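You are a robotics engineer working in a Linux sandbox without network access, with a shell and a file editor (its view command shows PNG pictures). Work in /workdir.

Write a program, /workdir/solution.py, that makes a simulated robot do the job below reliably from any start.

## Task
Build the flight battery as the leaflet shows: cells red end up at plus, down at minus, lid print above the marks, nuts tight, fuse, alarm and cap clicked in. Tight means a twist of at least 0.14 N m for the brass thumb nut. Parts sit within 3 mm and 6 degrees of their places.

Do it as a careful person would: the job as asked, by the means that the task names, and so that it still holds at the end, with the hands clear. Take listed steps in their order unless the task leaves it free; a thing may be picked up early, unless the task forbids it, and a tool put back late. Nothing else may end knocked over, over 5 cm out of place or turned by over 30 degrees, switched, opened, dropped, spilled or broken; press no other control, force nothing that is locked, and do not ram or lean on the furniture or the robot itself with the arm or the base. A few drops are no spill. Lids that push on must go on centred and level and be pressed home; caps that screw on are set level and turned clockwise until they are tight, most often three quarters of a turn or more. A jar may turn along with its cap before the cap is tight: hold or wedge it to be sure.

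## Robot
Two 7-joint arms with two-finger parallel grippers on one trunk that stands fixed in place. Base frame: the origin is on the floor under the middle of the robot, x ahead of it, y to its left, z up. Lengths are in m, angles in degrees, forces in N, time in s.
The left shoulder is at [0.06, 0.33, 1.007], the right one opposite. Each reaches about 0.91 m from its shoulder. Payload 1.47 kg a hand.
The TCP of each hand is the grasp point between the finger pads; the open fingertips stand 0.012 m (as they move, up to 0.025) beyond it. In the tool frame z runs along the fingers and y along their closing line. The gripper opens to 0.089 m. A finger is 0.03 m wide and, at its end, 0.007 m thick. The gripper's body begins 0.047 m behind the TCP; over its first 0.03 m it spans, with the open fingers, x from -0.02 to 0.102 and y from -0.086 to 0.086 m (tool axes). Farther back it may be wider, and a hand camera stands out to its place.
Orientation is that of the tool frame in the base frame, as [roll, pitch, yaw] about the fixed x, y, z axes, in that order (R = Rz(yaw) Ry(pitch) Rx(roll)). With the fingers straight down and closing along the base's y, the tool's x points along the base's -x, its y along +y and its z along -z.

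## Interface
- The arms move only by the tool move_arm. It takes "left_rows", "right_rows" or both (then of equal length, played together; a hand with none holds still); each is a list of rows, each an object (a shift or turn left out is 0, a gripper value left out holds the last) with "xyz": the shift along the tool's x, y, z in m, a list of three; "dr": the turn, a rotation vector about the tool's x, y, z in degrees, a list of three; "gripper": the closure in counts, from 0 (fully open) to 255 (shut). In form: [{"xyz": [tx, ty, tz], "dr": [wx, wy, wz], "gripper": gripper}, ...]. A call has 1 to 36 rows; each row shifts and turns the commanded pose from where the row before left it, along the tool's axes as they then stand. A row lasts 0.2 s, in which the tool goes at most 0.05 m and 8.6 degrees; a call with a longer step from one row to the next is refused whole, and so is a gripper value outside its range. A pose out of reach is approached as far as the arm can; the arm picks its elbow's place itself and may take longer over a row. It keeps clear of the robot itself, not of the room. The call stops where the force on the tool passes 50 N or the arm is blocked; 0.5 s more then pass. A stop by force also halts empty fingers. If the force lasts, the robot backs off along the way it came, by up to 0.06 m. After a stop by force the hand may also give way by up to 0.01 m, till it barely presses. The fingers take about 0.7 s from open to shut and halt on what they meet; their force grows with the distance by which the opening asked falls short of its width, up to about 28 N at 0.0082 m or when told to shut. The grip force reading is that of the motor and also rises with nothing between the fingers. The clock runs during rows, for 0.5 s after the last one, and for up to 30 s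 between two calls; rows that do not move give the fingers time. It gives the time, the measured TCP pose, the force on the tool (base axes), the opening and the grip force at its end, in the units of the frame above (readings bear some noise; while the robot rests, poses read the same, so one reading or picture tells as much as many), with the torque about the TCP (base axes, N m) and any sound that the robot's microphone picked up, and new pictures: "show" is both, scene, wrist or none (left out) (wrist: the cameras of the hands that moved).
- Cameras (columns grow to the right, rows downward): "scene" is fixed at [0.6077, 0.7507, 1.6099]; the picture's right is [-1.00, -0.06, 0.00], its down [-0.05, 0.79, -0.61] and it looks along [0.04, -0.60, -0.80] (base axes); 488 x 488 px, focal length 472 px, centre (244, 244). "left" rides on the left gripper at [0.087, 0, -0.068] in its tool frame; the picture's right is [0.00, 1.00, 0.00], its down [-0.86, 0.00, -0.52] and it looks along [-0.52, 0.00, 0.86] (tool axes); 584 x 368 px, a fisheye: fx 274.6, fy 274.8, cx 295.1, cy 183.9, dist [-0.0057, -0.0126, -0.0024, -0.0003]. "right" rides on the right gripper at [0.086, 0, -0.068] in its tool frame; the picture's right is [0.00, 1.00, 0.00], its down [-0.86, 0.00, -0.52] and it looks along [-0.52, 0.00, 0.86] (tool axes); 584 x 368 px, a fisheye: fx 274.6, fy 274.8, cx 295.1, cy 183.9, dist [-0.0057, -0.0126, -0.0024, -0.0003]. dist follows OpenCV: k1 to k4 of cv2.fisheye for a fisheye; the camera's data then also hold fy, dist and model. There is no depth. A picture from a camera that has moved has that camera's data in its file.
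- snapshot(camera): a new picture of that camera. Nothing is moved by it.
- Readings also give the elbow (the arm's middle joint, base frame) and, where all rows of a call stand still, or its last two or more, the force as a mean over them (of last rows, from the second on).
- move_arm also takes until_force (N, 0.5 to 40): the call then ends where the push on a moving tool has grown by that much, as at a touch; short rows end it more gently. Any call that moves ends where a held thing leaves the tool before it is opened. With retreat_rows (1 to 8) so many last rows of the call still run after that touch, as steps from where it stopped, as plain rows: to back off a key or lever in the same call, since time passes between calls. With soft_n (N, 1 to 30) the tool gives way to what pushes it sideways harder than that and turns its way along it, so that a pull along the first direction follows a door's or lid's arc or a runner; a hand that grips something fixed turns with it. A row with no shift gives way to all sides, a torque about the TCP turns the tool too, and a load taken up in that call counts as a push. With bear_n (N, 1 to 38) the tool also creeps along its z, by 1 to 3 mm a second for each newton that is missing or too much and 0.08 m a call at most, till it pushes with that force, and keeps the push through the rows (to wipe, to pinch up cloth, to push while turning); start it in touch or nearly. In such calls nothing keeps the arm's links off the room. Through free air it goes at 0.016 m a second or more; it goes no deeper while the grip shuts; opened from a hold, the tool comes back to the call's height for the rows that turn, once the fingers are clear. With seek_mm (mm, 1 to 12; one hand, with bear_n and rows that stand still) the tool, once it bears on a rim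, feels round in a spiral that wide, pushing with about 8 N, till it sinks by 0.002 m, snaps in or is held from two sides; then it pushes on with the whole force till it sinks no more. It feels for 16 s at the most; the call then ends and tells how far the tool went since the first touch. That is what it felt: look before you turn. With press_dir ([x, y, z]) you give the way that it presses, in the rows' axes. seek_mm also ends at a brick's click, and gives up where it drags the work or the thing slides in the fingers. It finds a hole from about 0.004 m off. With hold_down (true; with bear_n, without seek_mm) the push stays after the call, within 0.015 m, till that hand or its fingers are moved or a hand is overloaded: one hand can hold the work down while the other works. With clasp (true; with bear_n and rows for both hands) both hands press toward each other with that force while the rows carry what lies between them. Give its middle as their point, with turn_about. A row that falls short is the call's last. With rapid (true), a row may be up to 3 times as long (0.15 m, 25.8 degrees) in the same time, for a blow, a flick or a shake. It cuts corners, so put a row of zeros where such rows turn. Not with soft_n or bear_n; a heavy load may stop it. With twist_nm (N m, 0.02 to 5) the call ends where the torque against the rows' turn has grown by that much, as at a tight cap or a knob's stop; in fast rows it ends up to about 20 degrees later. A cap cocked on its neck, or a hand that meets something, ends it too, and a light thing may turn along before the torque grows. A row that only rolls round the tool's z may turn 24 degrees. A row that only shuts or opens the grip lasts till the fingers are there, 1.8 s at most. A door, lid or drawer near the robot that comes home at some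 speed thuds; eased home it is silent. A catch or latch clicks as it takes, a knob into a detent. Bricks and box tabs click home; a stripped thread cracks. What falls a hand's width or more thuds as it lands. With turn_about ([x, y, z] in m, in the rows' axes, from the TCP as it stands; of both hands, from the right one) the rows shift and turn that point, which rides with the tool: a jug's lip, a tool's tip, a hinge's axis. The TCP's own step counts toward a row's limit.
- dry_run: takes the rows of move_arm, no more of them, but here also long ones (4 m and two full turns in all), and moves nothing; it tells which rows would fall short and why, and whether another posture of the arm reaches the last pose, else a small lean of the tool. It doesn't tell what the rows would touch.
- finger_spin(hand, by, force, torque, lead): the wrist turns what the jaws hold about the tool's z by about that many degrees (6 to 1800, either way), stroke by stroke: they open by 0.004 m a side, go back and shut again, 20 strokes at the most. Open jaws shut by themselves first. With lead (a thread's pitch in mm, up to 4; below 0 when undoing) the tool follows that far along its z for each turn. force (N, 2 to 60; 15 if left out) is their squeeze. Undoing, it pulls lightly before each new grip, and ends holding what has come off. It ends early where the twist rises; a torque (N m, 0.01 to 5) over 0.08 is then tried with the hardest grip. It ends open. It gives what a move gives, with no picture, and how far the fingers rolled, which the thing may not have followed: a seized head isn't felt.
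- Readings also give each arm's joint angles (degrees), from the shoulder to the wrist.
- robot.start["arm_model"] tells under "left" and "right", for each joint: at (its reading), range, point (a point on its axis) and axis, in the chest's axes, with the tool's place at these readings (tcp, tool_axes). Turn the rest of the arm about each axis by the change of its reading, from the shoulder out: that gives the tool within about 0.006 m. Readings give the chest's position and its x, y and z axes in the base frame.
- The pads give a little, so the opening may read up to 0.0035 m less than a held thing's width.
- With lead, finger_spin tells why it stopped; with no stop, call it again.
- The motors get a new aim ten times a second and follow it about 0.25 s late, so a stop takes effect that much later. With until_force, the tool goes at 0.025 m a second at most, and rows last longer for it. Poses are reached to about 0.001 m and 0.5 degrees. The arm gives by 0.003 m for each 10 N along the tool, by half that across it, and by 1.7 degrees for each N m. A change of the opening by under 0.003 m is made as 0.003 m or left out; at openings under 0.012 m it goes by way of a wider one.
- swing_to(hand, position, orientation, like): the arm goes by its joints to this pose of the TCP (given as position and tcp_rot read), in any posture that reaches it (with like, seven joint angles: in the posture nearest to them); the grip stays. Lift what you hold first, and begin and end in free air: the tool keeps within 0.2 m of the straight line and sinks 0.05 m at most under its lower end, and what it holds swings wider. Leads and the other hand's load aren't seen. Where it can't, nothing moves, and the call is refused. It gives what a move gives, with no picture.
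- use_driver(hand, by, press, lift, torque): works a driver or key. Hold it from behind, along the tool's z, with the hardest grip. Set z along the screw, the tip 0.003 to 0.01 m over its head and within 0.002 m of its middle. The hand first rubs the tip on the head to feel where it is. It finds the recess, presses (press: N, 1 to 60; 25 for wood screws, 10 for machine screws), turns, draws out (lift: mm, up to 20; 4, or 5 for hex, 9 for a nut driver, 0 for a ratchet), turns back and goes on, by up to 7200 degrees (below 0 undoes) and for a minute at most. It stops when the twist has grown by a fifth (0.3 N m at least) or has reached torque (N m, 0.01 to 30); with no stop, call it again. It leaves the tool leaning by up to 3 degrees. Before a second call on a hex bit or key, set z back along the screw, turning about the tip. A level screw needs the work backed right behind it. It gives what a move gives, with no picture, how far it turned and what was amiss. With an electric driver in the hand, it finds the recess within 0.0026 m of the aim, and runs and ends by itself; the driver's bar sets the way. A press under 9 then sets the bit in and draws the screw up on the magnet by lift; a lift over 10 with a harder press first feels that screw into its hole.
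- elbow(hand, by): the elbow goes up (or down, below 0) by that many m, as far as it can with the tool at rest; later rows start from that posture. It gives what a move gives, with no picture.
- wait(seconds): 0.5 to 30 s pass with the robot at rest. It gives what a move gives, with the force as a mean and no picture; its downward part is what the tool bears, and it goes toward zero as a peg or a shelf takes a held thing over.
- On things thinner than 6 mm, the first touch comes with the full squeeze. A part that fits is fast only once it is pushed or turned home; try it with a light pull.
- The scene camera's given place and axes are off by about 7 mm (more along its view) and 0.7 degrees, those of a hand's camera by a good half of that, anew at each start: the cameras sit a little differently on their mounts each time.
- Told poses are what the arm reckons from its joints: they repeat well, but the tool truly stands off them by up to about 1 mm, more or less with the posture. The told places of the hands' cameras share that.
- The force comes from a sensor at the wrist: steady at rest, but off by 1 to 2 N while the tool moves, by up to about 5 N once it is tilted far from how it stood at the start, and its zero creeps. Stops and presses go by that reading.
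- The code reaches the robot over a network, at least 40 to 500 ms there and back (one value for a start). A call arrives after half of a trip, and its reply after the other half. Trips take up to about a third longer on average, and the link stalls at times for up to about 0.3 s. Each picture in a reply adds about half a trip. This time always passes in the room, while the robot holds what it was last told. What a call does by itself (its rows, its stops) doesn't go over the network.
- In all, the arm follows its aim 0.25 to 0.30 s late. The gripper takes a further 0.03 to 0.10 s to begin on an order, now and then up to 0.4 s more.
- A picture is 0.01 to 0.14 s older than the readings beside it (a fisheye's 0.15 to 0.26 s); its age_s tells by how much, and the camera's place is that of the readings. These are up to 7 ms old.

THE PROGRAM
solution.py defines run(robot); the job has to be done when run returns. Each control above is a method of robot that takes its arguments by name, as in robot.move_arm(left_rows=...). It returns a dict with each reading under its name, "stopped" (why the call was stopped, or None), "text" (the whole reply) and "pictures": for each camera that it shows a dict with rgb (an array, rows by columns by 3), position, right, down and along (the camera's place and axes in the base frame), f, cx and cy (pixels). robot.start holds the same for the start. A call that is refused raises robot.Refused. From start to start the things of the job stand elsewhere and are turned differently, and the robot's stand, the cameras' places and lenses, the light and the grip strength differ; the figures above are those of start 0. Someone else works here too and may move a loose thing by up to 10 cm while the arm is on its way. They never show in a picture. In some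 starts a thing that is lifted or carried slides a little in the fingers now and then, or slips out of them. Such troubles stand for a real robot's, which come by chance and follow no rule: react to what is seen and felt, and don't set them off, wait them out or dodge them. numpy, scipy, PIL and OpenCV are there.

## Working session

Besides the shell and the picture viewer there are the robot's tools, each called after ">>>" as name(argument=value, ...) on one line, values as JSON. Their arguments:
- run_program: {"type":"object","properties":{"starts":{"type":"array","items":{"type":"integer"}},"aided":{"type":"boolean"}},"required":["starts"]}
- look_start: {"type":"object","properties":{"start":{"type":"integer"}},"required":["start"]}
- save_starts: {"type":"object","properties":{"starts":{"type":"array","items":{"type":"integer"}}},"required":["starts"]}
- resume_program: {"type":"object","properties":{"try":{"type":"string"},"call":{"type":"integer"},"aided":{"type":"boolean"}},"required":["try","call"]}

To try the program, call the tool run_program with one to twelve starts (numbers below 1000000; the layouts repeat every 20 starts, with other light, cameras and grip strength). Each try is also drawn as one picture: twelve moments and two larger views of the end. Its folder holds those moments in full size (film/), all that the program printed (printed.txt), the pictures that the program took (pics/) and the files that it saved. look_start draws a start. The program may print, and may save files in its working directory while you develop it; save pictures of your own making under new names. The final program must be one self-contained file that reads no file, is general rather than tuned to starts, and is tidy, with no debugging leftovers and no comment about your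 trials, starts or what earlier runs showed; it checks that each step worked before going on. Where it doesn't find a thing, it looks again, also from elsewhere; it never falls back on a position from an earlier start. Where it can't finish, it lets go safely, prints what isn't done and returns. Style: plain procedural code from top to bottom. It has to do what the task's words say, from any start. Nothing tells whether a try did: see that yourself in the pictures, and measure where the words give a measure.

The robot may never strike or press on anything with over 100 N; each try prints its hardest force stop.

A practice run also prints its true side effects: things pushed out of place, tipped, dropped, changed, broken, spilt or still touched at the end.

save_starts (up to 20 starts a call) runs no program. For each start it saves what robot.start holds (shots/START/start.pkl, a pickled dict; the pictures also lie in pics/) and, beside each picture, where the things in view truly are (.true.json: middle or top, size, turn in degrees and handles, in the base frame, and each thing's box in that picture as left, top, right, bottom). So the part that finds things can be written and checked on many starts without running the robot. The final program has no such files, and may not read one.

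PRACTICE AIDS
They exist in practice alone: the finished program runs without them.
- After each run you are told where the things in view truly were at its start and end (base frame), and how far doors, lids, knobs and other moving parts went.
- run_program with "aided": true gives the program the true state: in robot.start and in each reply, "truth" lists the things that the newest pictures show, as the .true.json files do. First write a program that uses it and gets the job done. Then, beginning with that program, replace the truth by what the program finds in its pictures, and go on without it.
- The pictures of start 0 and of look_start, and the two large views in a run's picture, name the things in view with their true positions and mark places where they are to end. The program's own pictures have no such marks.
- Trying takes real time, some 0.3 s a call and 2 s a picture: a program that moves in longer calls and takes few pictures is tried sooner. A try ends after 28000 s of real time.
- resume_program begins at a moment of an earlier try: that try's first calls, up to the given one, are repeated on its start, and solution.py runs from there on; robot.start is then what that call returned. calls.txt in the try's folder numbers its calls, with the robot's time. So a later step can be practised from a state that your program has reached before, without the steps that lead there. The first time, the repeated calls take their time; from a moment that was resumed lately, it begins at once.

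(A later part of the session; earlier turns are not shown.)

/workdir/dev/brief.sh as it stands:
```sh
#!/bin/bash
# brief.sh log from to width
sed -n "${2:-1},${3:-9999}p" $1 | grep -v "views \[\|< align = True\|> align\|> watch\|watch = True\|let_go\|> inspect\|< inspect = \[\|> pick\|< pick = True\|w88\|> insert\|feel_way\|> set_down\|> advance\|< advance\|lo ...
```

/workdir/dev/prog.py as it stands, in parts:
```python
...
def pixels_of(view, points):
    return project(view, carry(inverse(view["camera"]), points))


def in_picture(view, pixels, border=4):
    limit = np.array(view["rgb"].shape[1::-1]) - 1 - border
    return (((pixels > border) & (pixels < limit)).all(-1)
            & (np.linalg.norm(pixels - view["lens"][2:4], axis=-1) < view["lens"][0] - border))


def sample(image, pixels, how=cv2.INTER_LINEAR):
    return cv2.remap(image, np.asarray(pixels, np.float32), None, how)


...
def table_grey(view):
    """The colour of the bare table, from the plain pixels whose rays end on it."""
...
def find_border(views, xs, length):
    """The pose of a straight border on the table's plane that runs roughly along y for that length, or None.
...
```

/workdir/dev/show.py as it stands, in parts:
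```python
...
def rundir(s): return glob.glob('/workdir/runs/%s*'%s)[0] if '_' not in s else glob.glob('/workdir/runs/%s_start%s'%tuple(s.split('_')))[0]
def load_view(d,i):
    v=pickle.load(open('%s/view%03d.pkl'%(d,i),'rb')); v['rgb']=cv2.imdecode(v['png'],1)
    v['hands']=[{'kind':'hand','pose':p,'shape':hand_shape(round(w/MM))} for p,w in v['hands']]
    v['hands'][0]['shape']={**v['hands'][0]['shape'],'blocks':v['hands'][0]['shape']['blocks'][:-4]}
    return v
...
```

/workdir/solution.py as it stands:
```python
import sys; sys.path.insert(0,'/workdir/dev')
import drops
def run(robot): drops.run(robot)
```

```bash
cd /workdir/dev; cat src/g_task.py
```

```text
# ---------------------------------------------------------------- the base

def read_marks(base, views):
    """Which wells are marked plus, from -x on, once the base's pose has the marks toward -y. None if unseen."""
    patch = np.moveaxis(np.mgrid[-7:7.1:1, -21:-20, 3:15.1:1], 0, -1).reshape(-1, 3) * MM
    for view, angle in product(views, (0, 180)):
        pose = base["pose"] @ frame(rotation=turn(Z, angle))
        points = carry(pose, patch + np.outer(WELLS, X)[:, None] * MM)
        eye, pixels = view["camera"][:3, 3], pixels_of(view, points)
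        if (unit(eye - pose[:3, 3]) @ pose[:3, 1] < -0.35 and in_picture(view, pixels).all()
                and not blocked(eye, points.reshape(-1, 3), all_but(base) + view["hands"]).any()):
            red, green, _ = np.moveaxis(np.log(sample(view["rgb"], pixels) + 8.0), 2, 0)
            mark = green < np.median(green) - 0.2
            if (mark.mean(1) > 0.04).all():
                base["pose"] = pose
                return list(((red - green - np.median(red - green)) * mark).sum(1) / mark.sum(1) > 0.1)
    return None


def find_marks(robot):
    """Looks at the base's long sides in turn until its marks are read, and begins the pack with it."""
    base, = require(of_kind("base"), "the base is not to be seen")
    spot = carry(base["pose"], 0.01 * Z)
    for side, hand in product(sorted((base["pose"][:3, 1], -base["pose"][:3, 1]), key=lambda side: side[0]), HANDS):
        marks = spot + 0.023 * side + np.outer(WELLS, base["pose"][:3, 0]) * MM
        park(robot, OTHER[hand])
        if take_viewpoint(robot, hand, viewpoints(hand, spot, 0.18, lambda sights: -8 * sights @ unit(side + 0.7 * Z),
                                                  marks, things)):
            views = pictures(robot, hand)
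            require(is_there([base], views, PACK_DOUBT, 0.42), "the base is not where it was")
            if plus := read_marks(base, views):
                base["fitted"] = None
                return plus
    raise Setback("the base's marks are not to be seen")


def site_for(base):
    """The best pose for the base, crosswise in front of the robot where both hands reach all of it,
    and the small parts that lie in the way there."""
    small = [thing for thing in things if is_small(thing)]
    places = resting_places(base, [turn(Z, yaw) for yaw in range(50, 131, 10)],
                            list(product(np.arange(0.56, 0.65, 0.015), np.arange(-0.09, 0.091, 0.015))),
                            0.008, all_but(base, *small))
    best, site = np.inf, (None, [])
    for pose, room in places:
        cost = np.linalg.norm(pose[:2, 3] - (0.585, 0)) + 0.08 * abs(pose[0, 0]) - min(room, 0.04)
        if cost < best:
            rooms = [gap(base["shape"], pose, cloud_of([thing]), 0.05) for thing in small]
            cost += sum(0.06 if room < 0.028 else 0.05 - room for room in rooms)
            if cost < best:
                best, site = cost, (pose, [thing for thing, room in zip(small, rooms) if room < 0.028])
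    return site


def bring_base_near(robot):
    base, = require(of_kind("base"), "the base is not to be seen")
    pose, in_the_way = site_for(base)
    require(pose is not None, "there is no room for the base")
    for thing in in_the_way:
        views = inspect(robot, thing)
        transfer(robot, thing, views, plan_transfer(thing, *staging_choices(thing, Z, pose[:3, 3], 0.17)))
    views, goals = inspect(robot, base), np.array([pose, pose @ frame(rotation=turn(Z, 180))])
    transfer(robot, base, views, plan_transfer(base, goals, np.zeros(2)))
    inspect(robot, base)
    return True


# ---------------------------------------------------------------- the rack

def borne_by(rack):
    plate = rack["shape"]["blocks"][0]
    return [thing for thing in all_but(rack)
            if (np.abs(carry(inverse(rack["pose"]), middle_of(thing))) < plate["half"])[:2].all()]


def slide_rack(robot, rack, cost_of):
    """Takes the rack by an empty holder and slides it, with what it bears, by the cheapest shift that is free."""
    riders = borne_by(rack)
    shift = free_shift(rack, cloud_of(all_but(rack, *riders)), cost_of)
    plan = require(plan_transfer(rack, shifted(rack["pose"], shift)[None], np.zeros(1)), "the rack is out of reach")
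    grasp(robot, rack, plan, [])
    hand, before = plan["hand"], rack["pose"]
    homes.setdefault("rack", before)
    move(robot, hand, shifted(commanded(hand), shift), pace=5 * MM, until_force=15)
    for thing in riders:
        thing["pose"] = rack["pose"] @ inverse(before) @ thing["pose"]
    let_go(robot, hand, plan["release"])


def draw_rack_near(robot, panel):
    """Slides the rack nearer if it holds this panel out of an upright hand's reach: a leaning hand would wedge
    the panel in its holder. Gives whether it did."""
    rack, = require(of_kind("rack"), "the rack is not to be seen")
    upright = [thing for thing in borne_by(rack) if thing["kind"] == "panel" and abs(thing["pose"][2, 2]) > 0.95]
    if not any(thing is panel for thing in upright) or beyond_reach(middle_of(panel)) < 6 * MM:
        return False
    slide_rack(robot, rack, lambda shift: np.linalg.norm(shift) + sum(
        5 * beyond_reach(middle_of(thing) + shift) for thing in upright))
    return True


def put_rack_back(robot):
    """Gives whether the rack lies where it did; if not, slides it there."""
    rack, = require(of_kind("rack"), "the rack is not to be seen")
    home = homes.get("rack", rack["pose"])
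    if apart(rack["pose"], home) < 0.02:
        return True
    slide_rack(robot, rack, lambda shift: apart(shifted(rack["pose"], shift), home))
    return False


# ---------------------------------------------------------------- fitting

# How high over its seat a part is set right on its way in, in mm; the last is just over the rim that takes it.
STATIONS = {"cell": (76, 17), "grid": (55,), "link": (10,), "panel": (54,), "lid": (30,), "nut": (18,),
            "fuse": (13,), "alarm": (11,), "cap": (12,)}
# How high over its seat a part stays until it is spun or pressed home.
PROUD = {"nut": 4 * MM, "fuse": 4.5 * MM, "alarm": 2 * MM, "cap": 2 * MM}
PITCH = 0.8 * MM
TIGHT = 0.2  # N m


def seat(kind, host, x, y, z, inverted=False):
    return {"kind": kind, "host": host, "pose": frame(np.array([x, y, z]) * MM, turn(Y, 180 * inverted))}


def seats_of(plus):
    """The parts' places in the leaflet's order, each on the part that takes it."""
    return [*[seat("cell", "base", x, 0, 6 if up else 76, not up) for x, up in zip(WELLS, plus)],
            seat("grid", "base", 0, 0, 71), *[seat("link", "grid", x, 0, 5) for x in WINDOWS],
            *[seat("panel", "base", 0, y, 7) for y in (-16.2, 16.2)], seat("lid", "base", 0, 0, 96),
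            *[seat("nut", "lid", x, 0, 12) for x in (-STUD, STUD)],
            *[seat(plug, "lid", x, 0, 20) for plug, x in SOCKETS.items()]]


def over(place, local, height):
    """The pose that high over a seat, for a part whose pose on its host is given."""
    return shifted(host_of(place)["pose"] @ local, height * Z)


def side_step(place):
    """Where a long part is held while it is set right, so that it does not hide the pack from its hand's camera."""
    across = host_of(place)["pose"][:3, 1]
    if place["kind"] == "panel":
        return across * place["pose"][1, 3]
    return across * np.sign(across[0]) * 0.04 * (place["kind"] in ("grid", "lid"))


def watch(robot, hand, place, local):
    """Brings the other hand's camera to where it sees the held part and its seat from the side."""
    thing, other = holding[hand]["thing"], OTHER[hand]
    height = STATIONS[thing["kind"]][-1] * MM
    marks = carry(over(place, local, height), thing["shape"]["skin"])
    if thing["kind"] != "panel":
        marks = marks[marks[:, 2] < marks[:, 2].min() + 0.012]
    marks = marks[::max(len(marks) // 30, 1)]
    spot, stand = marks.mean(0) + 0.01 * Z, tool_for(hand, over(place, local, height))
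    working = [{**hand_thing(hand), "pose": shifted(stand, shift)} for shift in (side_step(place), 0 * Z, -height * Z)]
    own = unit(((stand @ CAMERA)[:3, 3] - spot) * (1, 1, 0))

    def wish(sights):
        return 3 * np.abs(sights[:, 2] - 0.5) + 5 * (unit(sights * (1, 1, 0)) @ own) ** 2

    return take_viewpoint(robot, other, viewpoints(other, spot, 0.15 + 0.3 * thing["shape"]["radius"], wish, marks,
                                                   all_but(thing) + working[:1], working))


def follow_studs(views):
    """Moves the pack by what the tips of its studs show, in pictures that have just been measured."""
    before = of_kind("base")[0]["pose"]
    studs, views = new_thing("studs", before), [{**view, "camera": view["refined"]} for view in views]
    (good, count), = measure([[studs]], views, [spread((0.7, 0.7, 0.1), 0.03)], [spread(0.02, 0.01)] * len(views), (3, 2, 2))
    for thing in things:
        if "fitted" in thing and good > 0.4 * count:
            thing["pose"] = studs["pose"] @ inverse(before) @ thing["pose"]


def misfit(thing, goal):
    """How far aside of a goal the worst corner of a thing is."""
    corners = thing["shape"]["corners"]
    return np.linalg.norm((carry(thing["pose"], corners) - carry(goal, corners))[:, :2], axis=1).max()


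def align(robot, hands, place, local, height):
    """Measures the held part against the pack, and moves it until it stands right at that height."""
    hand, kind = hands[0], place["kind"]
    thing, grip = holding[hand]["thing"], holding[hand]["grip"]
    for again in range(4):
        goal = shifted(over(place, local, height), side_step(place))
        if again and misfit(thing, goal) < 1.5 * MM:
            break
        require(not move(robot, hand, tool_for(hand, goal), pace=8 * MM), "the hand met something")
        views = pictures(robot, *hands)
        shares = measure_held(hand, views, [pack_with(host_of(place))], [PACK_DOUBT])
        require(shares[0] > 0.3, f"the {kind} is not to be seen in the fingers")
        require(shares[1] > 0.4, "the pack is not where it was")
        if kind in ("grid", "lid", "nut"):
            follow_studs(views)
        require(hand_room(grip["width"] + 2 * MM, tool_for(hand, over(place, local, 0)), cloud_of(all_but(thing))) > -MM,
                f"the {kind} has slid too far in the fingers")


def offer(robot, hand, place, local):
    """Carries the held part over the pack, high enough to miss it if it has been shifted, and then down to just
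    over its seat. Gives the hands whose cameras watch it."""
    thing, heights = holding[hand]["thing"], np.array(STATIONS[place["kind"]]) * MM
    for again in (False, True):
        goal = shifted(over(place, local, heights[0]), side_step(place))
        extra = max(0.14 - height_of(thing["shape"], goal), 0.02)
        require(any(travel(robot, hand, raised(hand, tool_for(hand, goal), height)) for height in (extra, extra + 0.03, 0.015)),
                "there is no clear way to the pack")
        if again or is_there(pack_with(), pictures(robot, hand), PACK_DOUBT):
            break
        find_pack(look_over_table(robot, 0))
    hands = (hand, OTHER[hand]) if watch(robot, hand, place, local) else (hand,)
    align(robot, hands, place, local, heights[0] + 0.012)
    if len(heights) > 1:
        move(robot, hand, tool_for(hand, over(place, local, heights[0])), pace=5 * MM)
        require(not move(robot, hand, tool_for(hand, over(place, local, heights[1])), pace=4 * MM, until_force=5),
                f"the {place['kind']} met something on its way in")
    return hands


def height_over(thing, place):
    return thing["pose"][2, 3] - over(place, place["pose"], 0)[2, 3]


def has_snapped():
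    return any("snap" in sound or "click" in sound for sound in sounds)


def press(robot, hand, home, rim, most):
    """Pushes a plug down, harder step by step, till it snaps in or stays as high as a rim. The arm bends aside
    under the load and would tip the pack, so each step gives way to that. Gives how high over its home the tool got."""
    aim = commanded(hand)
    unloaded = np.array(note(robot.wait(seconds=0.5))[hand + "_contact_force"])
    for _ in range(40):
        force, height = readings[hand + "_contact_force"] - unloaded, tool(hand)[2, 3] - home
        if has_snapped() or force[2] > (9 if height > rim else most) or height < -2.5 * MM:
            break
        aims[hand], aim = aim, shifted(aim, np.r_[0.25 * force[:2], -1.2] * MM)
        move(robot, hand, aim)
    aims[hand] = aim
    move(robot, hand, tool(hand), pace=3 * MM)
    return height


def lower_in(robot, hands, place, local):
    """Lowers the held part into its place, trying a little aside where it meets a rim."""
    hand, height, rest = hands[0], STATIONS[place["kind"]][-1] * MM, PROUD.get(place["kind"], 0)
    steps = host_of(place)["pose"][:3, :3] * (1.35 if place["kind"] == "panel" else 0.45, 0.45, 0) * MM
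    for attempt in range(14):
        if attempt % 2 == 0:
            align(robot, hands, place, local, height)
        aside = steps @ turn(Z, 137 * attempt) @ X * np.sqrt(max(attempt - 1, 0) / 2)
        stand = shifted(tool_for(hand, over(place, local, height)), aside)
        move(robot, hand, stand, pace=8 * MM)
        move(robot, hand, shifted(stand, (rest - height - 3 * MM) * Z), pace=max(MM, height / 33), until_force=4)
        left = height_over(holding[hand]["thing"], place)
        if place["kind"] in SOCKETS:
            left = press(robot, hand, stand[2, 3] - height, rest + 2.3 * MM, 26)
        if left < rest + 2.3 * MM:
            return
        move(robot, hand, stand, pace=4 * MM)
    raise Setback(f"the {place['kind']} does not go in")


def sits(thing, place, views, doubts, proud=0.0):
    """Measures a part that has been let go. Gives whether it stands straight on its seat, or up to so much higher."""
    height = np.clip(height_over(thing, place), 0, proud)
    pack, middle = pack_with(host_of(place)), frame(thing["shape"]["middle"])
    thing["pose"] = over(place, place["pose"], height)
    (good, count), _ = measure([[thing], pack], views, [spread(1.5, 2), PACK_DOUBT], doubts[:len(views)], WIDE_REACHES)
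    error = twist_between(over(place, place["pose"], 0) @ middle, thing["pose"] @ middle)
    return (good > 0.4 * count and np.linalg.norm(error[:2]) < 2.5 * MM and np.linalg.norm(error[3:]) < 6 * DEGREE
            and -2.5 * MM < height_over(thing, place) < proud + 2.3 * MM)


def seen_to_sit(robot, thing, place, proud=0.0):
    return sits(thing, place, close_views(robot, thing, 2), [spread(1, 0.3)] * 2, proud)


# ---------------------------------------------------------------- making fast

def stand_over(robot, thing, place, height, opening):
    """Brings the handier arm upright over a part that stands in its place. Gives that hand, and the tool pose
    that has the fingertips so high over the part's lower end."""
    along = host_of(place)["pose"][:3, 0]
    heading, spot = np.degrees(np.arctan2(along[1], along[0])), thing["pose"][:3, 3] + (height + 0.07) * Z
    poses = [frame(spot, pointing(heading + angle, 0)) for angle in (0, 180)]
    options = [(strain(angles) + 3 * stretch(hand, pose), hand, pose) for hand, pose in product(HANDS, poses)
               if (angles := posture(hand, pose)) is not None]
    for _, hand, pose in sorted(options, key=lambda option: option[0]):
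        park(robot, OTHER[hand])
        set_opening(robot, hand, 0.06)
        if travel(robot, hand, pose):
            proud = np.clip(height_over(thing, place), 0, PROUD[thing["kind"]])
            require(sits(thing, place, pictures(robot, hand), VIEW_DOUBTS, PROUD[thing["kind"]]),
                    f"the {thing['kind']} is not in its place")
            set_opening(robot, hand, opening)
            stand = frame(over(place, place["pose"], proud + height + tip_at(opening))[:3, 3], pose[:3, :3])
            move(robot, hand, shifted(stand, 0.02 * Z), pace=0.01)
            return hand, stand
    raise Setback("there is no clear way to the pack")


def spin(robot, nut, place, degrees):
    """Spins a nut on its stud by so much at the most. Gives whether it came tight."""
    hand, stand = stand_over(robot, nut, place, 6 * MM, 0.036)
    reached, tight = feel_way(robot, hand, stand) < 2 * MM, False
    aims.pop(hand, None)
    while reached and degrees > 100 and not tight:
        reply = note(robot.finger_spin(hand=hand, by=min(degrees, 1080), force=15, torque=TIGHT, lead=PITCH / MM))
        degrees -= min(degrees, 1080)
        tight = "rose to the torque" in (reply["stopped"] or "")
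    let_go(robot, hand, 0.036)
    require(reached, "the fingers do not get round the nut")
    return tight


def run_down(robot, nut, place):
    """Spins a nut nearly down to the lid, as one tight nut alone would lever the lid's other end up.
    Gives whether it went down."""
    for _ in range(3):
        if height_over(nut, place) > 1.8 * MM:
            spin(robot, nut, place, 360 * (min(height_over(nut, place), PROUD["nut"]) - 0.8 * MM) / PITCH)
            nut["pose"] = over(place, place["pose"], 1.5 * MM)
            require(seen_to_sit(robot, nut, place, PROUD["nut"]), "the nut is not on its stud")
    return height_over(nut, place) < 2.5 * MM


def tighten_nuts(robot):
    one, other = of_kind("nut")
    for nut in (one, other, one):
        require(spin(robot, nut, nut["fitted"], 2160), "a nut does not come tight")
    return all(seen_to_sit(robot, nut, nut["fitted"]) for nut in (one, other))


def press_home(robot, plug, place):
    """Pushes a plug down with the shut fingertips. Gives whether it snapped in."""
    hand, stand = stand_over(robot, plug, place, plug["shape"]["edges"][0][:, 2].max(), 0)
    home = stand[2, 3] - np.clip(height_over(plug, place), 0, PROUD[plug["kind"]])
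    move(robot, hand, stand, pace=1 * MM, until_force=4)
    press(robot, hand, home, np.inf, 36)
    rise(robot, hand, 0.04)
    return has_snapped()


def make_fast(robot, thing, place):
    """Spins or presses home what needs it, and takes the part into the pack."""
    kind = thing["kind"]
    if kind == "nut":
        thing["placed"] = run_down(robot, thing, place)
        require(thing["placed"], "the nut does not take the thread")
    elif kind in SOCKETS:
        thing["placed"] = has_snapped() or press_home(robot, thing, place)
        require(thing["placed"], f"the {kind} does not click in")
        thing["pose"] = over(place, place["pose"], 0)
    thing["fitted"] = place
    return True


# ---------------------------------------------------------------- the job

def insert(robot, plan, place, local):
    """Fits the held part and looks whether it sits."""
    hand, kind = plan["hand"], place["kind"]
    thing, hands = holding[hand]["thing"], offer(robot, hand, place, local)
    lower_in(robot, hands, place, local)
    let_go(robot, hand, plan["release"])
    require(kind in SOCKETS and has_snapped() or sits(thing, place, pictures(robot, *hands), VIEW_DOUBTS, PROUD.get(kind, 0)),
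            f"the {kind} does not sit in its place")


def advance(robot, place):
    """Takes the handiest loose part for a seat and fits it, or sets it where a better grip can be had.
    Gives whether the seat is filled."""
    kind, up, host = place["kind"], place["pose"][2, :3], host_of(place)["pose"]
    loose = require([thing for thing in of_kind(kind) if "fitted" not in thing], f"no loose {kind} is to be seen")
    thing = min(loose, key=lambda thing: angle_between(thing["pose"][2, :3], up) / 100 + middle_of(thing)[0]
                + 0.1 * thing.get("tries", 0) - 9 * over_pack(middle_of(thing)))
    thing["tries"], thing["up"], before = thing.get("tries", 0) + 1, up, thing["pose"]
    if thing.pop("placed", True) and sameness(kind, before, host @ place["pose"]) < 0.012:
        if seen_to_sit(robot, thing, place, PROUD.get(kind, 0)):
            return make_fast(robot, thing, place)
        thing["pose"] = before
    if kind == "panel" and draw_rack_near(robot, thing):
        return False
    views, goals = inspect(robot, thing), host @ place["pose"] @ symmetries(kind)
    way_in = side_step(place) + (STATIONS[kind][0] + 25) * MM * Z
    fallen = not is_small(thing) and (abs(thing["pose"][2, 2]) < 0.95 if kind == "panel" else thing["pose"][2, 2] < 0.7)
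    if plan := plan_transfer(thing, goals, np.zeros(len(goals)), way_in):
        pick(robot, thing, plan, views)
    elif fallen and (plans := plan_handover(thing, goals, way_in)):
        hand_over(robot, thing, views, *plans)
        plan = plans[1]
    else:
        if not fallen and (plan := plan_staging(thing, up, goals, way_in)):
            transfer(robot, thing, views, plan)
        else:
            drag(robot, thing)
        thing["tries"] -= 2
        return False
    insert(robot, plan, place, inverse(host) @ plan["goal"])
    return make_fast(robot, thing, place)


def free_hands(robot):
    """Sets down what is held and withdraws both arms."""
    for hand in HANDS:
        if hand in holding:
            put_away(robot, hand)
    for hand in HANDS:
        if not is_parked(hand):
            travel(robot, hand, raised(hand, tool(hand), 0.05), False)
    for hand in HANDS * 2:
        park(robot, hand)


def persist(robot, step, *arguments):
    """Repeats a step until it gives its result. After a setback the hands are freed and the table is looked
    over again, each time from a little elsewhere."""
    trouble = None
    shunned.clear()
    for attempt in range(10):
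        try:
            if trouble:
                free_hands(robot)
                take_stock(robot, 0.035 * (attempt % 3 - 1))
                trouble = None
            if result := step(robot, *arguments):
                return result
        except (Setback, robot.Refused) as setback:
            trouble = setback
    raise Setback(trouble or "it does not get any further")


def get_bearings(robot):
    """Finds how the cameras sit, and then what lies on the table."""
    free_hands(robot)
    for hand in HANDS:
        require(hand in mounts or calibrate_camera(robot, hand), f"the {hand} camera does not show its fingers")
    for aside in (0, 0.035, -0.035):
        if any(len(of_kind(kind)) < count for kind, count in STOCK.items()):
            take_stock(robot, aside)
    return True


def build(robot, seats):
    last_nut = [place for place in seats if place["kind"] == "nut"][-1]
    for place in seats:
        if not any(thing.get("fitted") is place for thing in things):
            persist(robot, advance, place)
            if place is last_nut:
                persist(robot, tighten_nuts)
    persist(robot, put_rack_back)


def run(robot):
    note(robot.start)
    try:
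        persist(robot, get_bearings)
        persist(robot, bring_base_near)
        build(robot, seats_of(persist(robot, find_marks)))
    except Setback as setback:
        fitted = [thing["kind"] for thing in pack_parts()]
        missing = [f"{count - fitted.count(kind)} {kind}" for kind, count in STOCK.items()
                   if kind not in BOARDS and fitted.count(kind) < count]
        print(f"Not done: {setback}. Still to fit: {', '.join(missing)}.")
    for _ in range(2):
        try:
            return free_hands(robot)
        except Setback:
            for hand in list(holding):
                feel_way(robot, hand, shifted(tool(hand), -0.2 * Z), 3)
                let_go(robot, hand, min(readings[hand + "_gripper_width"] + 0.012, OPEN))
```

```bash
cd /workdir/dev; cat sw.py; ls ../ | head -50; cat drops.py; cat drop.sh; cat full.sh; cat dbg.py
```

```text
import glob,re,sys,numpy as np
n=[0,0];bad=[]
for pat in sys.argv[1:]:
  for f in sorted(glob.glob('/workdir/runs/%s*/swings.txt'%pat)):
    for l in open(f):
        a,b,c=[np.array(x.split(),float) for x in re.findall(r'\[([^\]]*)\]',l)]; h=l.startswith('True'); n[h]+=1
        if np.abs(b-c).max()>12: bad.append((f.split('/')[3],h,a,b,c))
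print(n,len(bad),sum(b[1] for b in bad))
np.set_printoptions(linewidth=200)
for b in bad[:45]: print(b[0][-3:],'H' if b[1] else '-',*[x.astype(int) for x in b[2:]])
dev
pics
runs
shots
solution.py
start0
# stress harness: opens the fingers at random moments of a carry
import dbg, prog as P, numpy as np
def run(robot,count=4,kinds=('cell','cell','grid','grid','link','panel','panel','lid','lid','nut','fuse','alarm','cap','base')):
    rng=np.random.default_rng(int(abs(np.sum(robot.start['pictures']['left']['rgb'][::7,::7].astype(int)))))
    todo=list(rng.choice(kinds,count,replace=False)); state={'hold':None}
    class R:
        Refused=robot.Refused; start=robot.start
        def __getattr__(s,n):
            def call(**kw):
                r=getattr(robot,n)(**kw)
                if n in('move_arm','swing_to') and len(P.holding)==1:
                    (h,hold),=P.holding.items(); k=hold['thing']['kind']
                    if state['hold'] is not hold: state.update(hold=hold,at=r['time']+rng.uniform(0,28),skip=k=='cell' and rng.random()<0.5)
                    if k in todo and r['time']>state['at'] and not state['skip']:
                        todo.remove(k); cnt=lambda w:round(np.interp(-w*1000,(-88.8,-66.8,-44,-22.1,-12,0),(0,64,128,192,220,255)))
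                        dbg.log('DROP',dbg.fmt({**hold['thing'],'pose':P.frame(r[h+'_position'],P.Rotation.from_euler('xyz',r[h+'_tcp_rot'],degrees=True).as_matrix())@hold['pose']}))
                        robot.move_arm(**{h+'_rows':[{'gripper':cnt(hold['grip']['width']+0.005)}]})
                        r=robot.move_arm(**{h+'_rows':[{'gripper':cnt(P.squeeze_of(hold['grip']))}]}); dbg.G['calls']+=2
                return r
            return call
    dbg.run(R())
#!/bin/bash
cd /workdir/dev; ./build.sh
cat > /workdir/solution.py <<EOT
import sys; sys.path.insert(0,'/workdir/dev')
import drops
def run(robot): drops.run(robot$1)
EOT
#!/bin/bash
cd /workdir/dev; ./build.sh
cat > /workdir/solution.py <<EOT
import sys; sys.path.insert(0,'/workdir/dev')
import dbg
def run(robot): dbg.run(robot)
EOT
# development wrapper: tracing, saved pictures with the model's state, checkpoints for resume_program
import os; os.environ['OMP_NUM_THREADS']=os.environ['OPENBLAS_NUM_THREADS']='1'
import sys,pickle,time,shutil,traceback,json,resource
import numpy as np, cv2
cv2.setNumThreads(1)
import prog as P
np.set_printoptions(precision=2,suppress=True,linewidth=200)
G={'calls':0,'depth':0,'view':0,'meas':0,'seats':None}
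def log(*a):
    G['f'].write('%4d %4.0f '%(G['calls'],P.readings.get('time',0))+' '*G['depth']+' '.join(str(x) for x in a)+'\n'); G['f'].flush()
def fmt(x):
    if isinstance(x,dict):
        if 'shape' in x and 'pose' in x:
            R=x['pose'][:3,:3]; return '%s%s up%s yaw%.1f'%(x['kind'],np.round(P.middle_of(x)*1000,1),np.round(R[2],2),np.degrees(np.arctan2(R[1,0],R[0,0])))+(' m%.2f f%.2f'%(x['match'],x['fit']) if 'match' in x else '')
        if 'grip' in x: g=x['grip']; return 'plan(%s c%.1f %s place lean %d open %d/%d)'%(x['hand'],x['cost'],'XYZ'[g['axis'].argmax()],P.angle_between(-(x['goal']@g['pose'])[:3,2],P.Z),x['opening']*1000,x['release']*1000)
        if 'host' in x: return 'seat(%s %s)'%(x['kind'],np.round(x['pose'][:3,3]*1000))
        return '{}'
    if isinstance(x,np.ndarray):
        if x.shape==(4,4): return 'P%s z%s x%s'%(np.round(x[:3,3]*1000,1),np.round(x[:3,2],2),np.round(x[:3,0],2))
        return str(x.tolist() if x.size<7 and x.dtype==int else np.round(x,4).tolist()) if x.size<7 else 'arr'
    if isinstance(x,(list,tuple)): return '['+','.join(fmt(y) for y in x[:7])+']'
    if isinstance(x,(float,np.floating)): return '%.4f'%x
    if isinstance(x,(str,bool,int,np.bool_)) or x is None: return str(x)
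    return ''
class Robot:
    def __init__(s,r): s.r=r; s.Refused=r.Refused; s.start=r.start
    def __getattr__(s,n):
        def call(**kw):
            G['calls']+=1
            try: r=getattr(s.r,n)(**kw)
            except s.r.Refused as e:
                G['calls']-=1; log('REFUSED',n,str(e)[:30],P.joints(kw['hand']).round() if 'like' in kw else '',np.round(kw.get('like',0))); raise
            if n=='swing_to': open('swings.txt','a').write('%s %s %s %s\n'%(kw['hand'] in P.holding,P.joints(kw['hand']).round(),np.round(kw['like']),np.round(r[kw['hand']+'_joint angles'])))
            if n!='snapshot':
                h=kw.get('hand') or ('left' if 'left_rows' in kw else 'right')
                extra=[l for l in r['text'].split('\n') if l and not l.startswith(('left_','right_','chest','time')) and 'joints allow' not in l]
                if r['stopped'] or extra or abs(r[h+'_contact_force'][2])>5 or 'until_force' in kw or 'bear_n' in kw or n=='finger_spin' or 'gripper' in (kw.get(h+'_rows') or [{}])[0]:
                    log('.',n,h,np.round(np.array(r[h+'_position'])*1000,1),'F',r[h+'_contact_force'],'T',r[h+'_wrist_torque'],'w%.1f'%(r[h+'_gripper_width']*1000),(r['stopped'] or '').replace('the force on the tool changed by as much as was asked; the commanded pose now lies on the row\'s line, as far along as the tool got','TOUCH'),' | '.join(extra).replace(r['stopped'] or '@','')[:500])
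            return r
        return call
def strip(t): return {k:v for k,v in t.items() if k!='shape'}
def trace(name,enter=True):
    f=getattr(P,name)
    def g(*a,**k):
        s='%s(%s)'%(name,' '.join(x for x in (fmt(x) for x in a) if x and x not in('{}',) and not x.startswith('[{}')))
        if name in CHECK: checkpoint(name,a)
        if enter: log('>',s)
        G['depth']+=1; t0=time.process_time()
        try: r=f(*a,**k)
        except P.Setback as e:
            if not hasattr(e,'seen'): e.seen=1; log('SETBACK',name,e)
            raise
        finally: G['depth']-=1
        log('<',name if enter else s,'=',fmt(r),'%.0fs'%(time.process_time()-t0) if time.process_time()-t0>2 else '')
        return r
    setattr(P,name,g)
CHECK=('advance','free_hands','insert','bring_base_near','find_marks','tighten_nuts','make_fast')
def checkpoint(name,a):
    shapes=[t.pop('shape') for t in P.things]
    try: pickle.dump({'things':P.things,'holding':P.holding,'mounts':P.mounts,'whites':P.whites,'readings':P.readings,'aims':P.aims,'homes':P.homes,'sounds':P.sounds,'seats':G['seats'],'name':name,'args':a[1:]},open('state%04d.pkl'%G['calls'],'wb'))
    finally:
        for t,s in zip(P.things,shapes): t['shape']=s
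def restore(path):
    s=pickle.load(open(path,'rb'))
    P.things[:]=s['things']
    for t in P.things: t['shape']=P.shape_of(t['kind'])
    for k in('holding','mounts','whites','readings','aims','homes'): getattr(P,k).clear(); getattr(P,k).update(s.get(k,{}))
    G['seats']=s['seats']; return s
def patch():
    pictures,measure,build=P.pictures,P.measure,P.build
    def pics(robot,*hands):
        views=pictures(robot,*hands)
        for v in views:
            G['view']+=1; v['id']=G['view']
            pickle.dump({**{k:x for k,x in v.items() if k not in('rgb','hands')},'png':cv2.imencode('.png',v['rgb'])[1],'hands':[(h['pose'],P.readings[n+'_gripper_width']) for h,n in zip(v['hands'],(v['hand'],P.OTHER[v['hand']]))],'things':[(t['kind'],t['pose']) for t in P.things]},open('view%03d.pkl'%v['id'],'wb'))
        log('views',[(v['id'],v['hand'][0]) for v in views]); return views
    def meas(groups,views,*a,**k):
        caller=sys._getframe(1).f_code.co_name
        if caller in('sharpened',): return measure(groups,views,*a,**k)
        targets=[g[0] for g in groups]
        before=[t['pose'] for t in targets]; r=measure(groups,views,*a,**k); G['meas']+=1
        pickle.dump({'views':[v['id'] for v in views],'targets':[(t['kind'],b,t['pose']) for t,b in zip(targets,before)],'things':[(t['kind'],t['pose']) for t in P.all_but(*targets)],'args':a,'refined':[v['refined'] for v in views],'riders':[[t['kind'] for t in g[1:]] for g in groups]},open('meas%03d.pkl'%G['meas'],'wb'))
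        log('measure#%d'%G['meas'],caller,'; '.join('%s %d/%d d%s r%s'%(t['kind'],*f,(P.middle_of(t)-P.carry(b,t['shape']['middle']))*1000,np.degrees(P.turn_vector(t['pose'][:3,:3]@b[:3,:3].T)).round(1)) for t,b,f in zip(targets,before,r)))
        return r
    def bld(robot,seats): G['seats']=seats; return build(robot,seats)
    P.pictures,P.measure,P.build=pics,meas,bld
    for n in open('/workdir/dev/trace.txt').read().split():
        if hasattr(P,n.lstrip('-')): trace(n.lstrip('-'),not n.startswith('-'))
    travel=P.travel
    def trav(robot,hand,goal,*a):
        r=travel(robot,hand,goal,*a)
        if not r: log('travel FAILED',hand,fmt(goal))
        return r
    P.travel=trav
def run(robot,hook=None):
    G['f']=open('log.txt','w'); shutil.copy('/workdir/dev/prog.py','prog_used.py'); patch(); r=Robot(robot); t0=time.time()
    try:
        if hook: hook(r)
        else: P.run(r)
    except SystemExit: log('exit')
    except Exception: log(traceback.format_exc()); print(traceback.format_exc()[-600:])
    log('END real %.0f cpu %.0f mem %d'%(time.time()-t0,time.process_time(),resource.getrusage(resource.RUSAGE_SELF).ru_maxrss/1000))
def resume(path,fix=None):
    def hook(r):
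        s=restore(path); G['calls']=int(path[-8:-4]); P.note({k:v for k,v in r.start.items() if k!='arm_model'})
        if fix and fix(r,s): return
        if s['name'] in('bring_base_near','find_marks'):
            if s['name']=='bring_base_near': P.persist(r,P.bring_base_near)
            G['seats']=P.seats_of(P.persist(r,P.find_marks))
        elif s['name']=='insert':
            t=P.holding[s['args'][0]['hand']]['thing']; P.insert(r,*s['args']); P.make_fast(r,t,s['args'][1])
        elif s['name']=='free_hands': P.free_hands(r); P.take_stock(r,0)
        elif s['name']=='tighten_nuts': P.persist(r,P.tighten_nuts)
        P.build(r,G['seats']); P.free_hands(r)
    return hook
```

```bash
cd /workdir/dev; python3 sw.py 02[5-9] 03; cat sb.sh k.sh c.sh; grep -c REFUSED ../runs/031*/log.txt; du -sh ../runs; df -h /workdir | tail -1
```

```text
[3291, 633] 5 2
246 H [ 12  14   0 103   0  63 -47] [18 21  0 91  0 69 -4] [ 15  16   0  99   0  65 -30]
303 - [ 31  -3   3 162   2 -39 -80] [   4   13    9  147   -5  -10 -121] [   5   13    4  146  -18   -9 -109]
307 H [ 25  37   0 106 -12 -18  13] [ 27  39   0 123 -15 -67   4] [-22  65  65 126  -8 -58 -54]
314 - [-28 -25   0 140   9  52 -34] [ 31  -3   0 163   1 -39 -80] [ 18  -4  14 163   0 -39 -79]
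314 - [-28 -25   0 140   9  52 -33] [ 35   1   0 158   1 -39 -80] [ 22   1  14 158   2 -39 -81]
#!/bin/bash
# sb.sh RUN : setbacks per start
for d in ../runs/$1*; do echo "== ${d##*/} $(tail -1 $d/log.txt | sed -E 's/ +/ /g') refused $(grep -c REFUSED $d/log.txt)"; grep "SETBACK\|Traceback\|DROP" $d/log.txt | sed -E 's/^ *([0-9]+) +[0-9]+ +SETBACK /\1 /' | awk '{k=$0; sub(/^[0-9]+ /,"",k); if(k==p){n++} else {if(p!="")printf "%s%s; ",f,(n>1?" x" n:""); f=$0;n=1;p=k}} END{printf "%s%s\n",f,(n>1?" x" n:"")}'; done
#!/bin/bash
# k.sh RUN_START from to [width]: key events only
f=$(ls -d ../runs/${1/_/*start})/log.txt
awk -v a=$2 -v b=$3 '$1+0>=a && $1+0<=b' $f | grep "SETBACK\|DROP\|> pick\|> drag\|> hand_over\|> set_down\|< plan_hand\|< plan_stag\|< search\|travel FAILED\|heard\|> put_away\|> slide_rack\|Error" | sed -E 's/^ *([0-9]+) +[0-9]+ +/\1 /; s/ m[-0-9.]+ f[0-9.]+//g; s/(-?[0-9]+)\.[0-9]([] ])/\1\2/g; s/ +/ /g; s/plan_staging\(.*\) =/stage =/; s/plan_handover\(.*\) = \[?(None|plan).*/handover \1/; s/search\([a-z]+ \[[^=]*=/search/; s/ open [0-9/]+//; s/ F \[.*heard/ heard/' | cut -c1-${4:-130}
#!/bin/bash
# c.sh RUN_START from_call to_call width : condensed log between calls
f=$(ls -d ../runs/${1/_/*start})/log.txt
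awk -v a=$2 -v b=$3 '$1+0>=a && $1+0<=b' $f > /tmp/cut.txt
./brief.sh /tmp/cut.txt 1 99999 ${4:-170} | grep -v "follow_slide\|< misfit\|is_there\|take_stock\|free_hands\|make_fast\|< put_away" | sed -E 's/stopped in row [0-9]+ \([a-z]+ hand\)://; s/^ *([0-9]+) [0-9]+ /\1 /; s/plan_transfer/pt/; s/< sits\(.*\) = /sits /; s/measure#/m/'
../runs/031_start300/log.txt:0
../runs/031_start302/log.txt:0
../runs/031_start303/log.txt:0
../runs/031_start304/log.txt:0
../runs/031_start307/log.txt:0
../runs/031_start309/log.txt:0
../runs/031_start310/log.txt:0
../runs/031_start311/log.txt:0
../runs/031_start314/log.txt:0
../runs/031_start315/log.txt:1
5.7G	../runs
/dev/vda        252G  7.2G   74G   9% /
```

```bash
cd /workdir/dev; cat show.py | head -40; cat trace.txt; cat ed.py; for d in ../runs/031* ../runs/029* ../runs/028*; do echo -n "${d##*/}: "; grep "find_border" $d/log.txt | sed -E 's/.*= //; s/ z\[.*x/ /' | tr '\n' ';' | cut -c1-260; echo; done; grep -h "SETBACK" ../runs/02[0-9]*/log.txt | sed -E 's/^ *[0-9]+ +[0-9]+ +SETBACK //' | sort | uniq -c | sort -rn | head -30
```

```text
# show.py run_dir scale radius m40 v12 ... : overlays of measures (m) or views (v) into a.png
from off import *
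def rundir(s): return glob.glob('/workdir/runs/%s*'%s)[0] if '_' not in s else glob.glob('/workdir/runs/%s_start%s'%tuple(s.split('_')))[0]
def load_view(d,i):
    v=pickle.load(open('%s/view%03d.pkl'%(d,i),'rb')); v['rgb']=cv2.imdecode(v['png'],1)
    v['hands']=[{'kind':'hand','pose':p,'shape':hand_shape(round(w/MM))} for p,w in v['hands']]
    v['hands'][0]['shape']={**v['hands'][0]['shape'],'blocks':v['hands'][0]['shape']['blocks'][:-4]}
    return v
def load_meas(d,i):
    m=pickle.load(open('%s/meas%03d.pkl'%(d,i),'rb')); V=[load_view(d,k) for k in m['views']]
    T=[new_thing(k,p) for k,b,p in m['targets']]; things[:]=[new_thing(k,p) for k,p in m['things'] if not any(k==t['kind'] and apart(p,t['pose'])<0.005 for t in T)]+T
    return m,V,T
def overlay(v,T,s,r,centre):
    im=draw(v,[],s,(centre,r) if r else None,1.4); lo=np.round(pixels_of(v,centre)).astype(int)-r if r else np.zeros(2)
    for t in T:
        pts,tan=visible_edges(t,v['camera'][:3,3],all_but(t)+v['hands'])
        if not len(pts): continue
        uv=((pixels_of(v,pts)-lo+0.5)*s-0.5).round().astype(int); ok=(uv>=0).all(1)&(uv[:,0]<im.shape[1]-1)&(uv[:,1]<im.shape[0]-1)
        for a in(0,1): im[uv[ok,1]+a,uv[ok,0]]=(0,255,255)
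    return im
def refit_cameras(V,T,doubt=spread(2,0.4)):
    for v in V:
        tw=np.zeros(6); st=doubt**-2.0
        for reach in(7,5,3,2,1.5):
            cam=v['camera']@twisted(tw); M=np.diag(st); p=-st*tw
            for t in T:
                pts,tan=visible_edges(t,cam[:3,3],all_but(t)+v['hands']); k=in_picture(v,project(v,carry(inverse(cam),pts)),6)
                if k.any():
                    o,w,sl=edge_terms(v,cam,pts[k],tan[k],reach); J=-twist_terms(cam,pts[k],sl); M+=J.T@(J*w[:,None]); p+=J.T@(w*o)
            tw+=np.linalg.solve(M,p)
        v['camera']=v['camera']@twisted(tw); print('view',v['id'],'shift',tw[:3]*1000,np.degrees(tw[3:]))
if __name__=='__main__':
    d=rundir(sys.argv[1]); s=float(sys.argv[2]); r=int(sys.argv[3]); ims=[]
    for a in sys.argv[4:]:
        if a[0]=='m':
            m,V,T=load_meas(d,int(a[1:])); V=[{**v,'camera':c} for v,c in zip(V,m['refined'])] if 'refined' in m else V
            ims+=[overlay(v,T,s,r,middle_of(T[0])) for v in V]
        else:
            i,_,k=a[1:].partition(':'); v=load_view(d,int(i)); things[:]=[new_thing(*x) for x in v['things']]
            c=min(of_kind(k),key=lambda t:np.linalg.norm(pixels_of(v,middle_of(t))-(292,184))) if k else None
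calibrate_camera take_stock -search inspect pick set_down insert advance free_hands put_away bring_base_near find_marks -plan_transfer -plan_staging -site_for watch align offer lower_in -misfit -height_over -follow_slide -sits let_go tighten_nuts spin make_fast press_home find_pack slide_rack press  hand_over drag tilt_in -plan_handover graspimport sys
def rep(f,a,b,n=1):
    p='/workdir/dev/src/'+[x for x in __import__('os').listdir('/workdir/dev/src') if x.startswith(f+'_')][0]
    s=open(p).read(); assert s.count(a)==n,(f,s.count(a),a[:80]); open(p,'w').write(s.replace(a,b))
def redef(f,name,new):
    import re
    p='/workdir/dev/src/'+[x for x in __import__('os').listdir('/workdir/dev/src') if x.startswith(f+'_')][0]
    s=open(p).read(); m=re.search(r'^def %s\(.*?(?=\n\n\n|\n*\Z)'%name,s,re.S|re.M); assert m,name
    open(p,'w').write(s[:m.start()]+new.strip('\n')+s[m.end():])
031_start300: 
031_start302: 
031_start303: 
031_start304: 
031_start307: 
031_start309: 
031_start310: 
031_start311: 
031_start314: 
031_start315: 
029_start221: 
028_start218: 
     30 lower_in the fuse does not go in
     19 advance no grip on the panel is within reach
     12 put_away the fuse cannot be set down
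     11 pick the fingers did not close on the lid
     11 offer there is no clear way to the pack
     10 spin there is no clear way to the pack
     10 put_away the grid cannot be set down
      9 advance no loose cell is to be seen
      5 advance no grip on the grid is within reach
      4 pick the lid is not where it was
      4 pick the grid is not where it was
      4 find_pack the pack is not to be seen
      3 offer the pack is not where it was
      3 offer the cell slipped out of the fingers
      2 pick there is no clear way to the fuse
      2 pick the cell slipped out of the fingers
      2 inspect the lid is not where it was
      2 inspect the grid does not stay put
      2 align the link is not to be seen in the fingers
      1 spin the nut is not in its place
      1 set_down the base slipped out of the fingers
      1 pick the grid slipped out of the fingers
      1 pick the fingers did not close on the alarm
      1 pick the base slipped out of the fingers
      1 offer the panel slipped out of the fingers
      1 offer the link slipped out of the fingers
      1 offer the grid slipped out of the fingers
      1 lower_in the panel slipped out of the fingers
      1 lower_in the panel does not go in
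      1 lower_in the cell slipped out of the fingers
```

```bash
cd /workdir/dev; cat > t33.py <<'E'
from show import *
import re
def survey_sets(d):
    L=open(d+'/log.txt').read().split('\n'); sets=[]; cur=None
    for l in L:
        if '> take_stock' in l: cur=[]
        elif cur is not None and 'views [' in l: cur+=[int(x) for x in re.findall(r'\((\d+),',l)]
        elif cur is not None and ('measure#' in l or 'search' in l or '< take_stock' in l): sets.append(cur); cur=None
    return sets
if __name__=='__main__':
  for d in sorted(glob.glob('/workdir/runs/031*')):
    out=[]
    for ids in survey_sets(d)[:7]:
        V=[load_view(d,i) for i in ids]; f=find_border(V,np.arange(0.78,1.08,2*MM),0.424)
        out.append('-' if f is None else '%d:%d,%d,%d'%(len(V),f[0,3]*1000,f[1,3]*1000,np.degrees(np.arctan2(f[1,0],f[0,0]))))
    print(d[-3:],*out)
E
python3 t33.py; grep -h "not where it was" ../runs/02[0-9]*/log.txt ../runs/031*/log.txt -c; grep -H "SETBACK.*not where it was" ../runs/02[4-9]*/log.txt | sed -E 's/.*runs.//; s/ +/ /g'
```

```text
300 8:926,72,-10 8:926,72,-10 8:926,72,-10
302 8:917,-47,-5 8:913,-43,-5 8:913,-47,-5 8:913,-43,-5 8:911,-43,-5 8:913,-47,-5 8:913,-47,-5
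303 8:893,24,10 8:897,12,11 8:894,16,10 8:894,16,10 8:894,16,10 8:894,16,11 8:891,24,11
304 8:913,128,-2 8:913,128,-2 8:913,128,-2 8:911,128,-2
307 8:950,16,-3 8:950,16,-3 8:950,12,-3 8:950,16,-3 8:949,20,-4
309 8:937,144,3 8:937,148,3 8:935,148,3 8:937,148,3 8:937,148,3 8:934,152,3 8:937,148,3
310 8:819,-183,3 8:817,-183,4 8:817,-187,4 8:817,-179,3 8:820,-203,4 8:816,-171,4 8:818,-175,4
311 8:917,36,-8 8:917,36,-8
314 8:966,136,5 8:856,-195,-1
315 8:914,-103,3 8:914,-103,3 8:914,-103,3 8:913,-107,3 8:914,-103,3 8:914,-103,3 8:914,-103,3
2
2
1
1
0
0
2
0
1
0
0
0
0
0
0
0
1
0
1
1
5
0
0
0
0
0
0
1
0
0
1
0
1
0
0
025_start246/log.txt: 486 757 SETBACK inspect the cell is not where it was
025_start253/log.txt: 775 1069 SETBACK inspect the lid is not where it was
025_start256/log.txt:1080 1912 SETBACK inspect the alarm is not where it was
025_start257/log.txt: 926 1655 SETBACK inspect the lid is not where it was
025_start257/log.txt: 974 1750 SETBACK pick the lid is not where it was
025_start257/log.txt:1020 1831 SETBACK pick the lid is not where it was
025_start257/log.txt:1080 1940 SETBACK pick the lid is not where it was
025_start257/log.txt:1129 2034 SETBACK pick the lid is not where it was
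```

```bash
cd /workdir/dev; cat > t34.py <<'E'
from t33 import *
ims=[]
for n,k in (('310',0),('314',1),('300',0),('307',0)):
    d=rundir('031_'+n); V=[load_view(d,i) for i in survey_sets(d)[k]]
    xs=np.arange(0.74,1.1,2*MM); ys=np.arange(0.55,-0.55,-2*MM)
    tot=0;cnt=0
    for v in V:
        px=pixels_of(v,np.concatenate(np.meshgrid(xs[::-1],ys,TABLE,indexing='ij'),2))
        l=sample((v['rgb']/table_grey(v)).astype(np.float32),px); ok=in_picture(v,px)&(l.min(2)>0.4)
        tot=tot+l*ok[...,None]; cnt=cnt+ok
    ims.append(np.clip(tot/np.maximum(cnt,1)[...,None]*140,0,255).astype(np.uint8))
im=np.vstack([np.hstack(ims[:2]),np.hstack(ims[2:])]); cv2.imwrite('a.png',cv2.resize(im[...,::-1],None,fx=1.2,fy=1.2))
E
python3 t34.py
```

```text
(no output)
```

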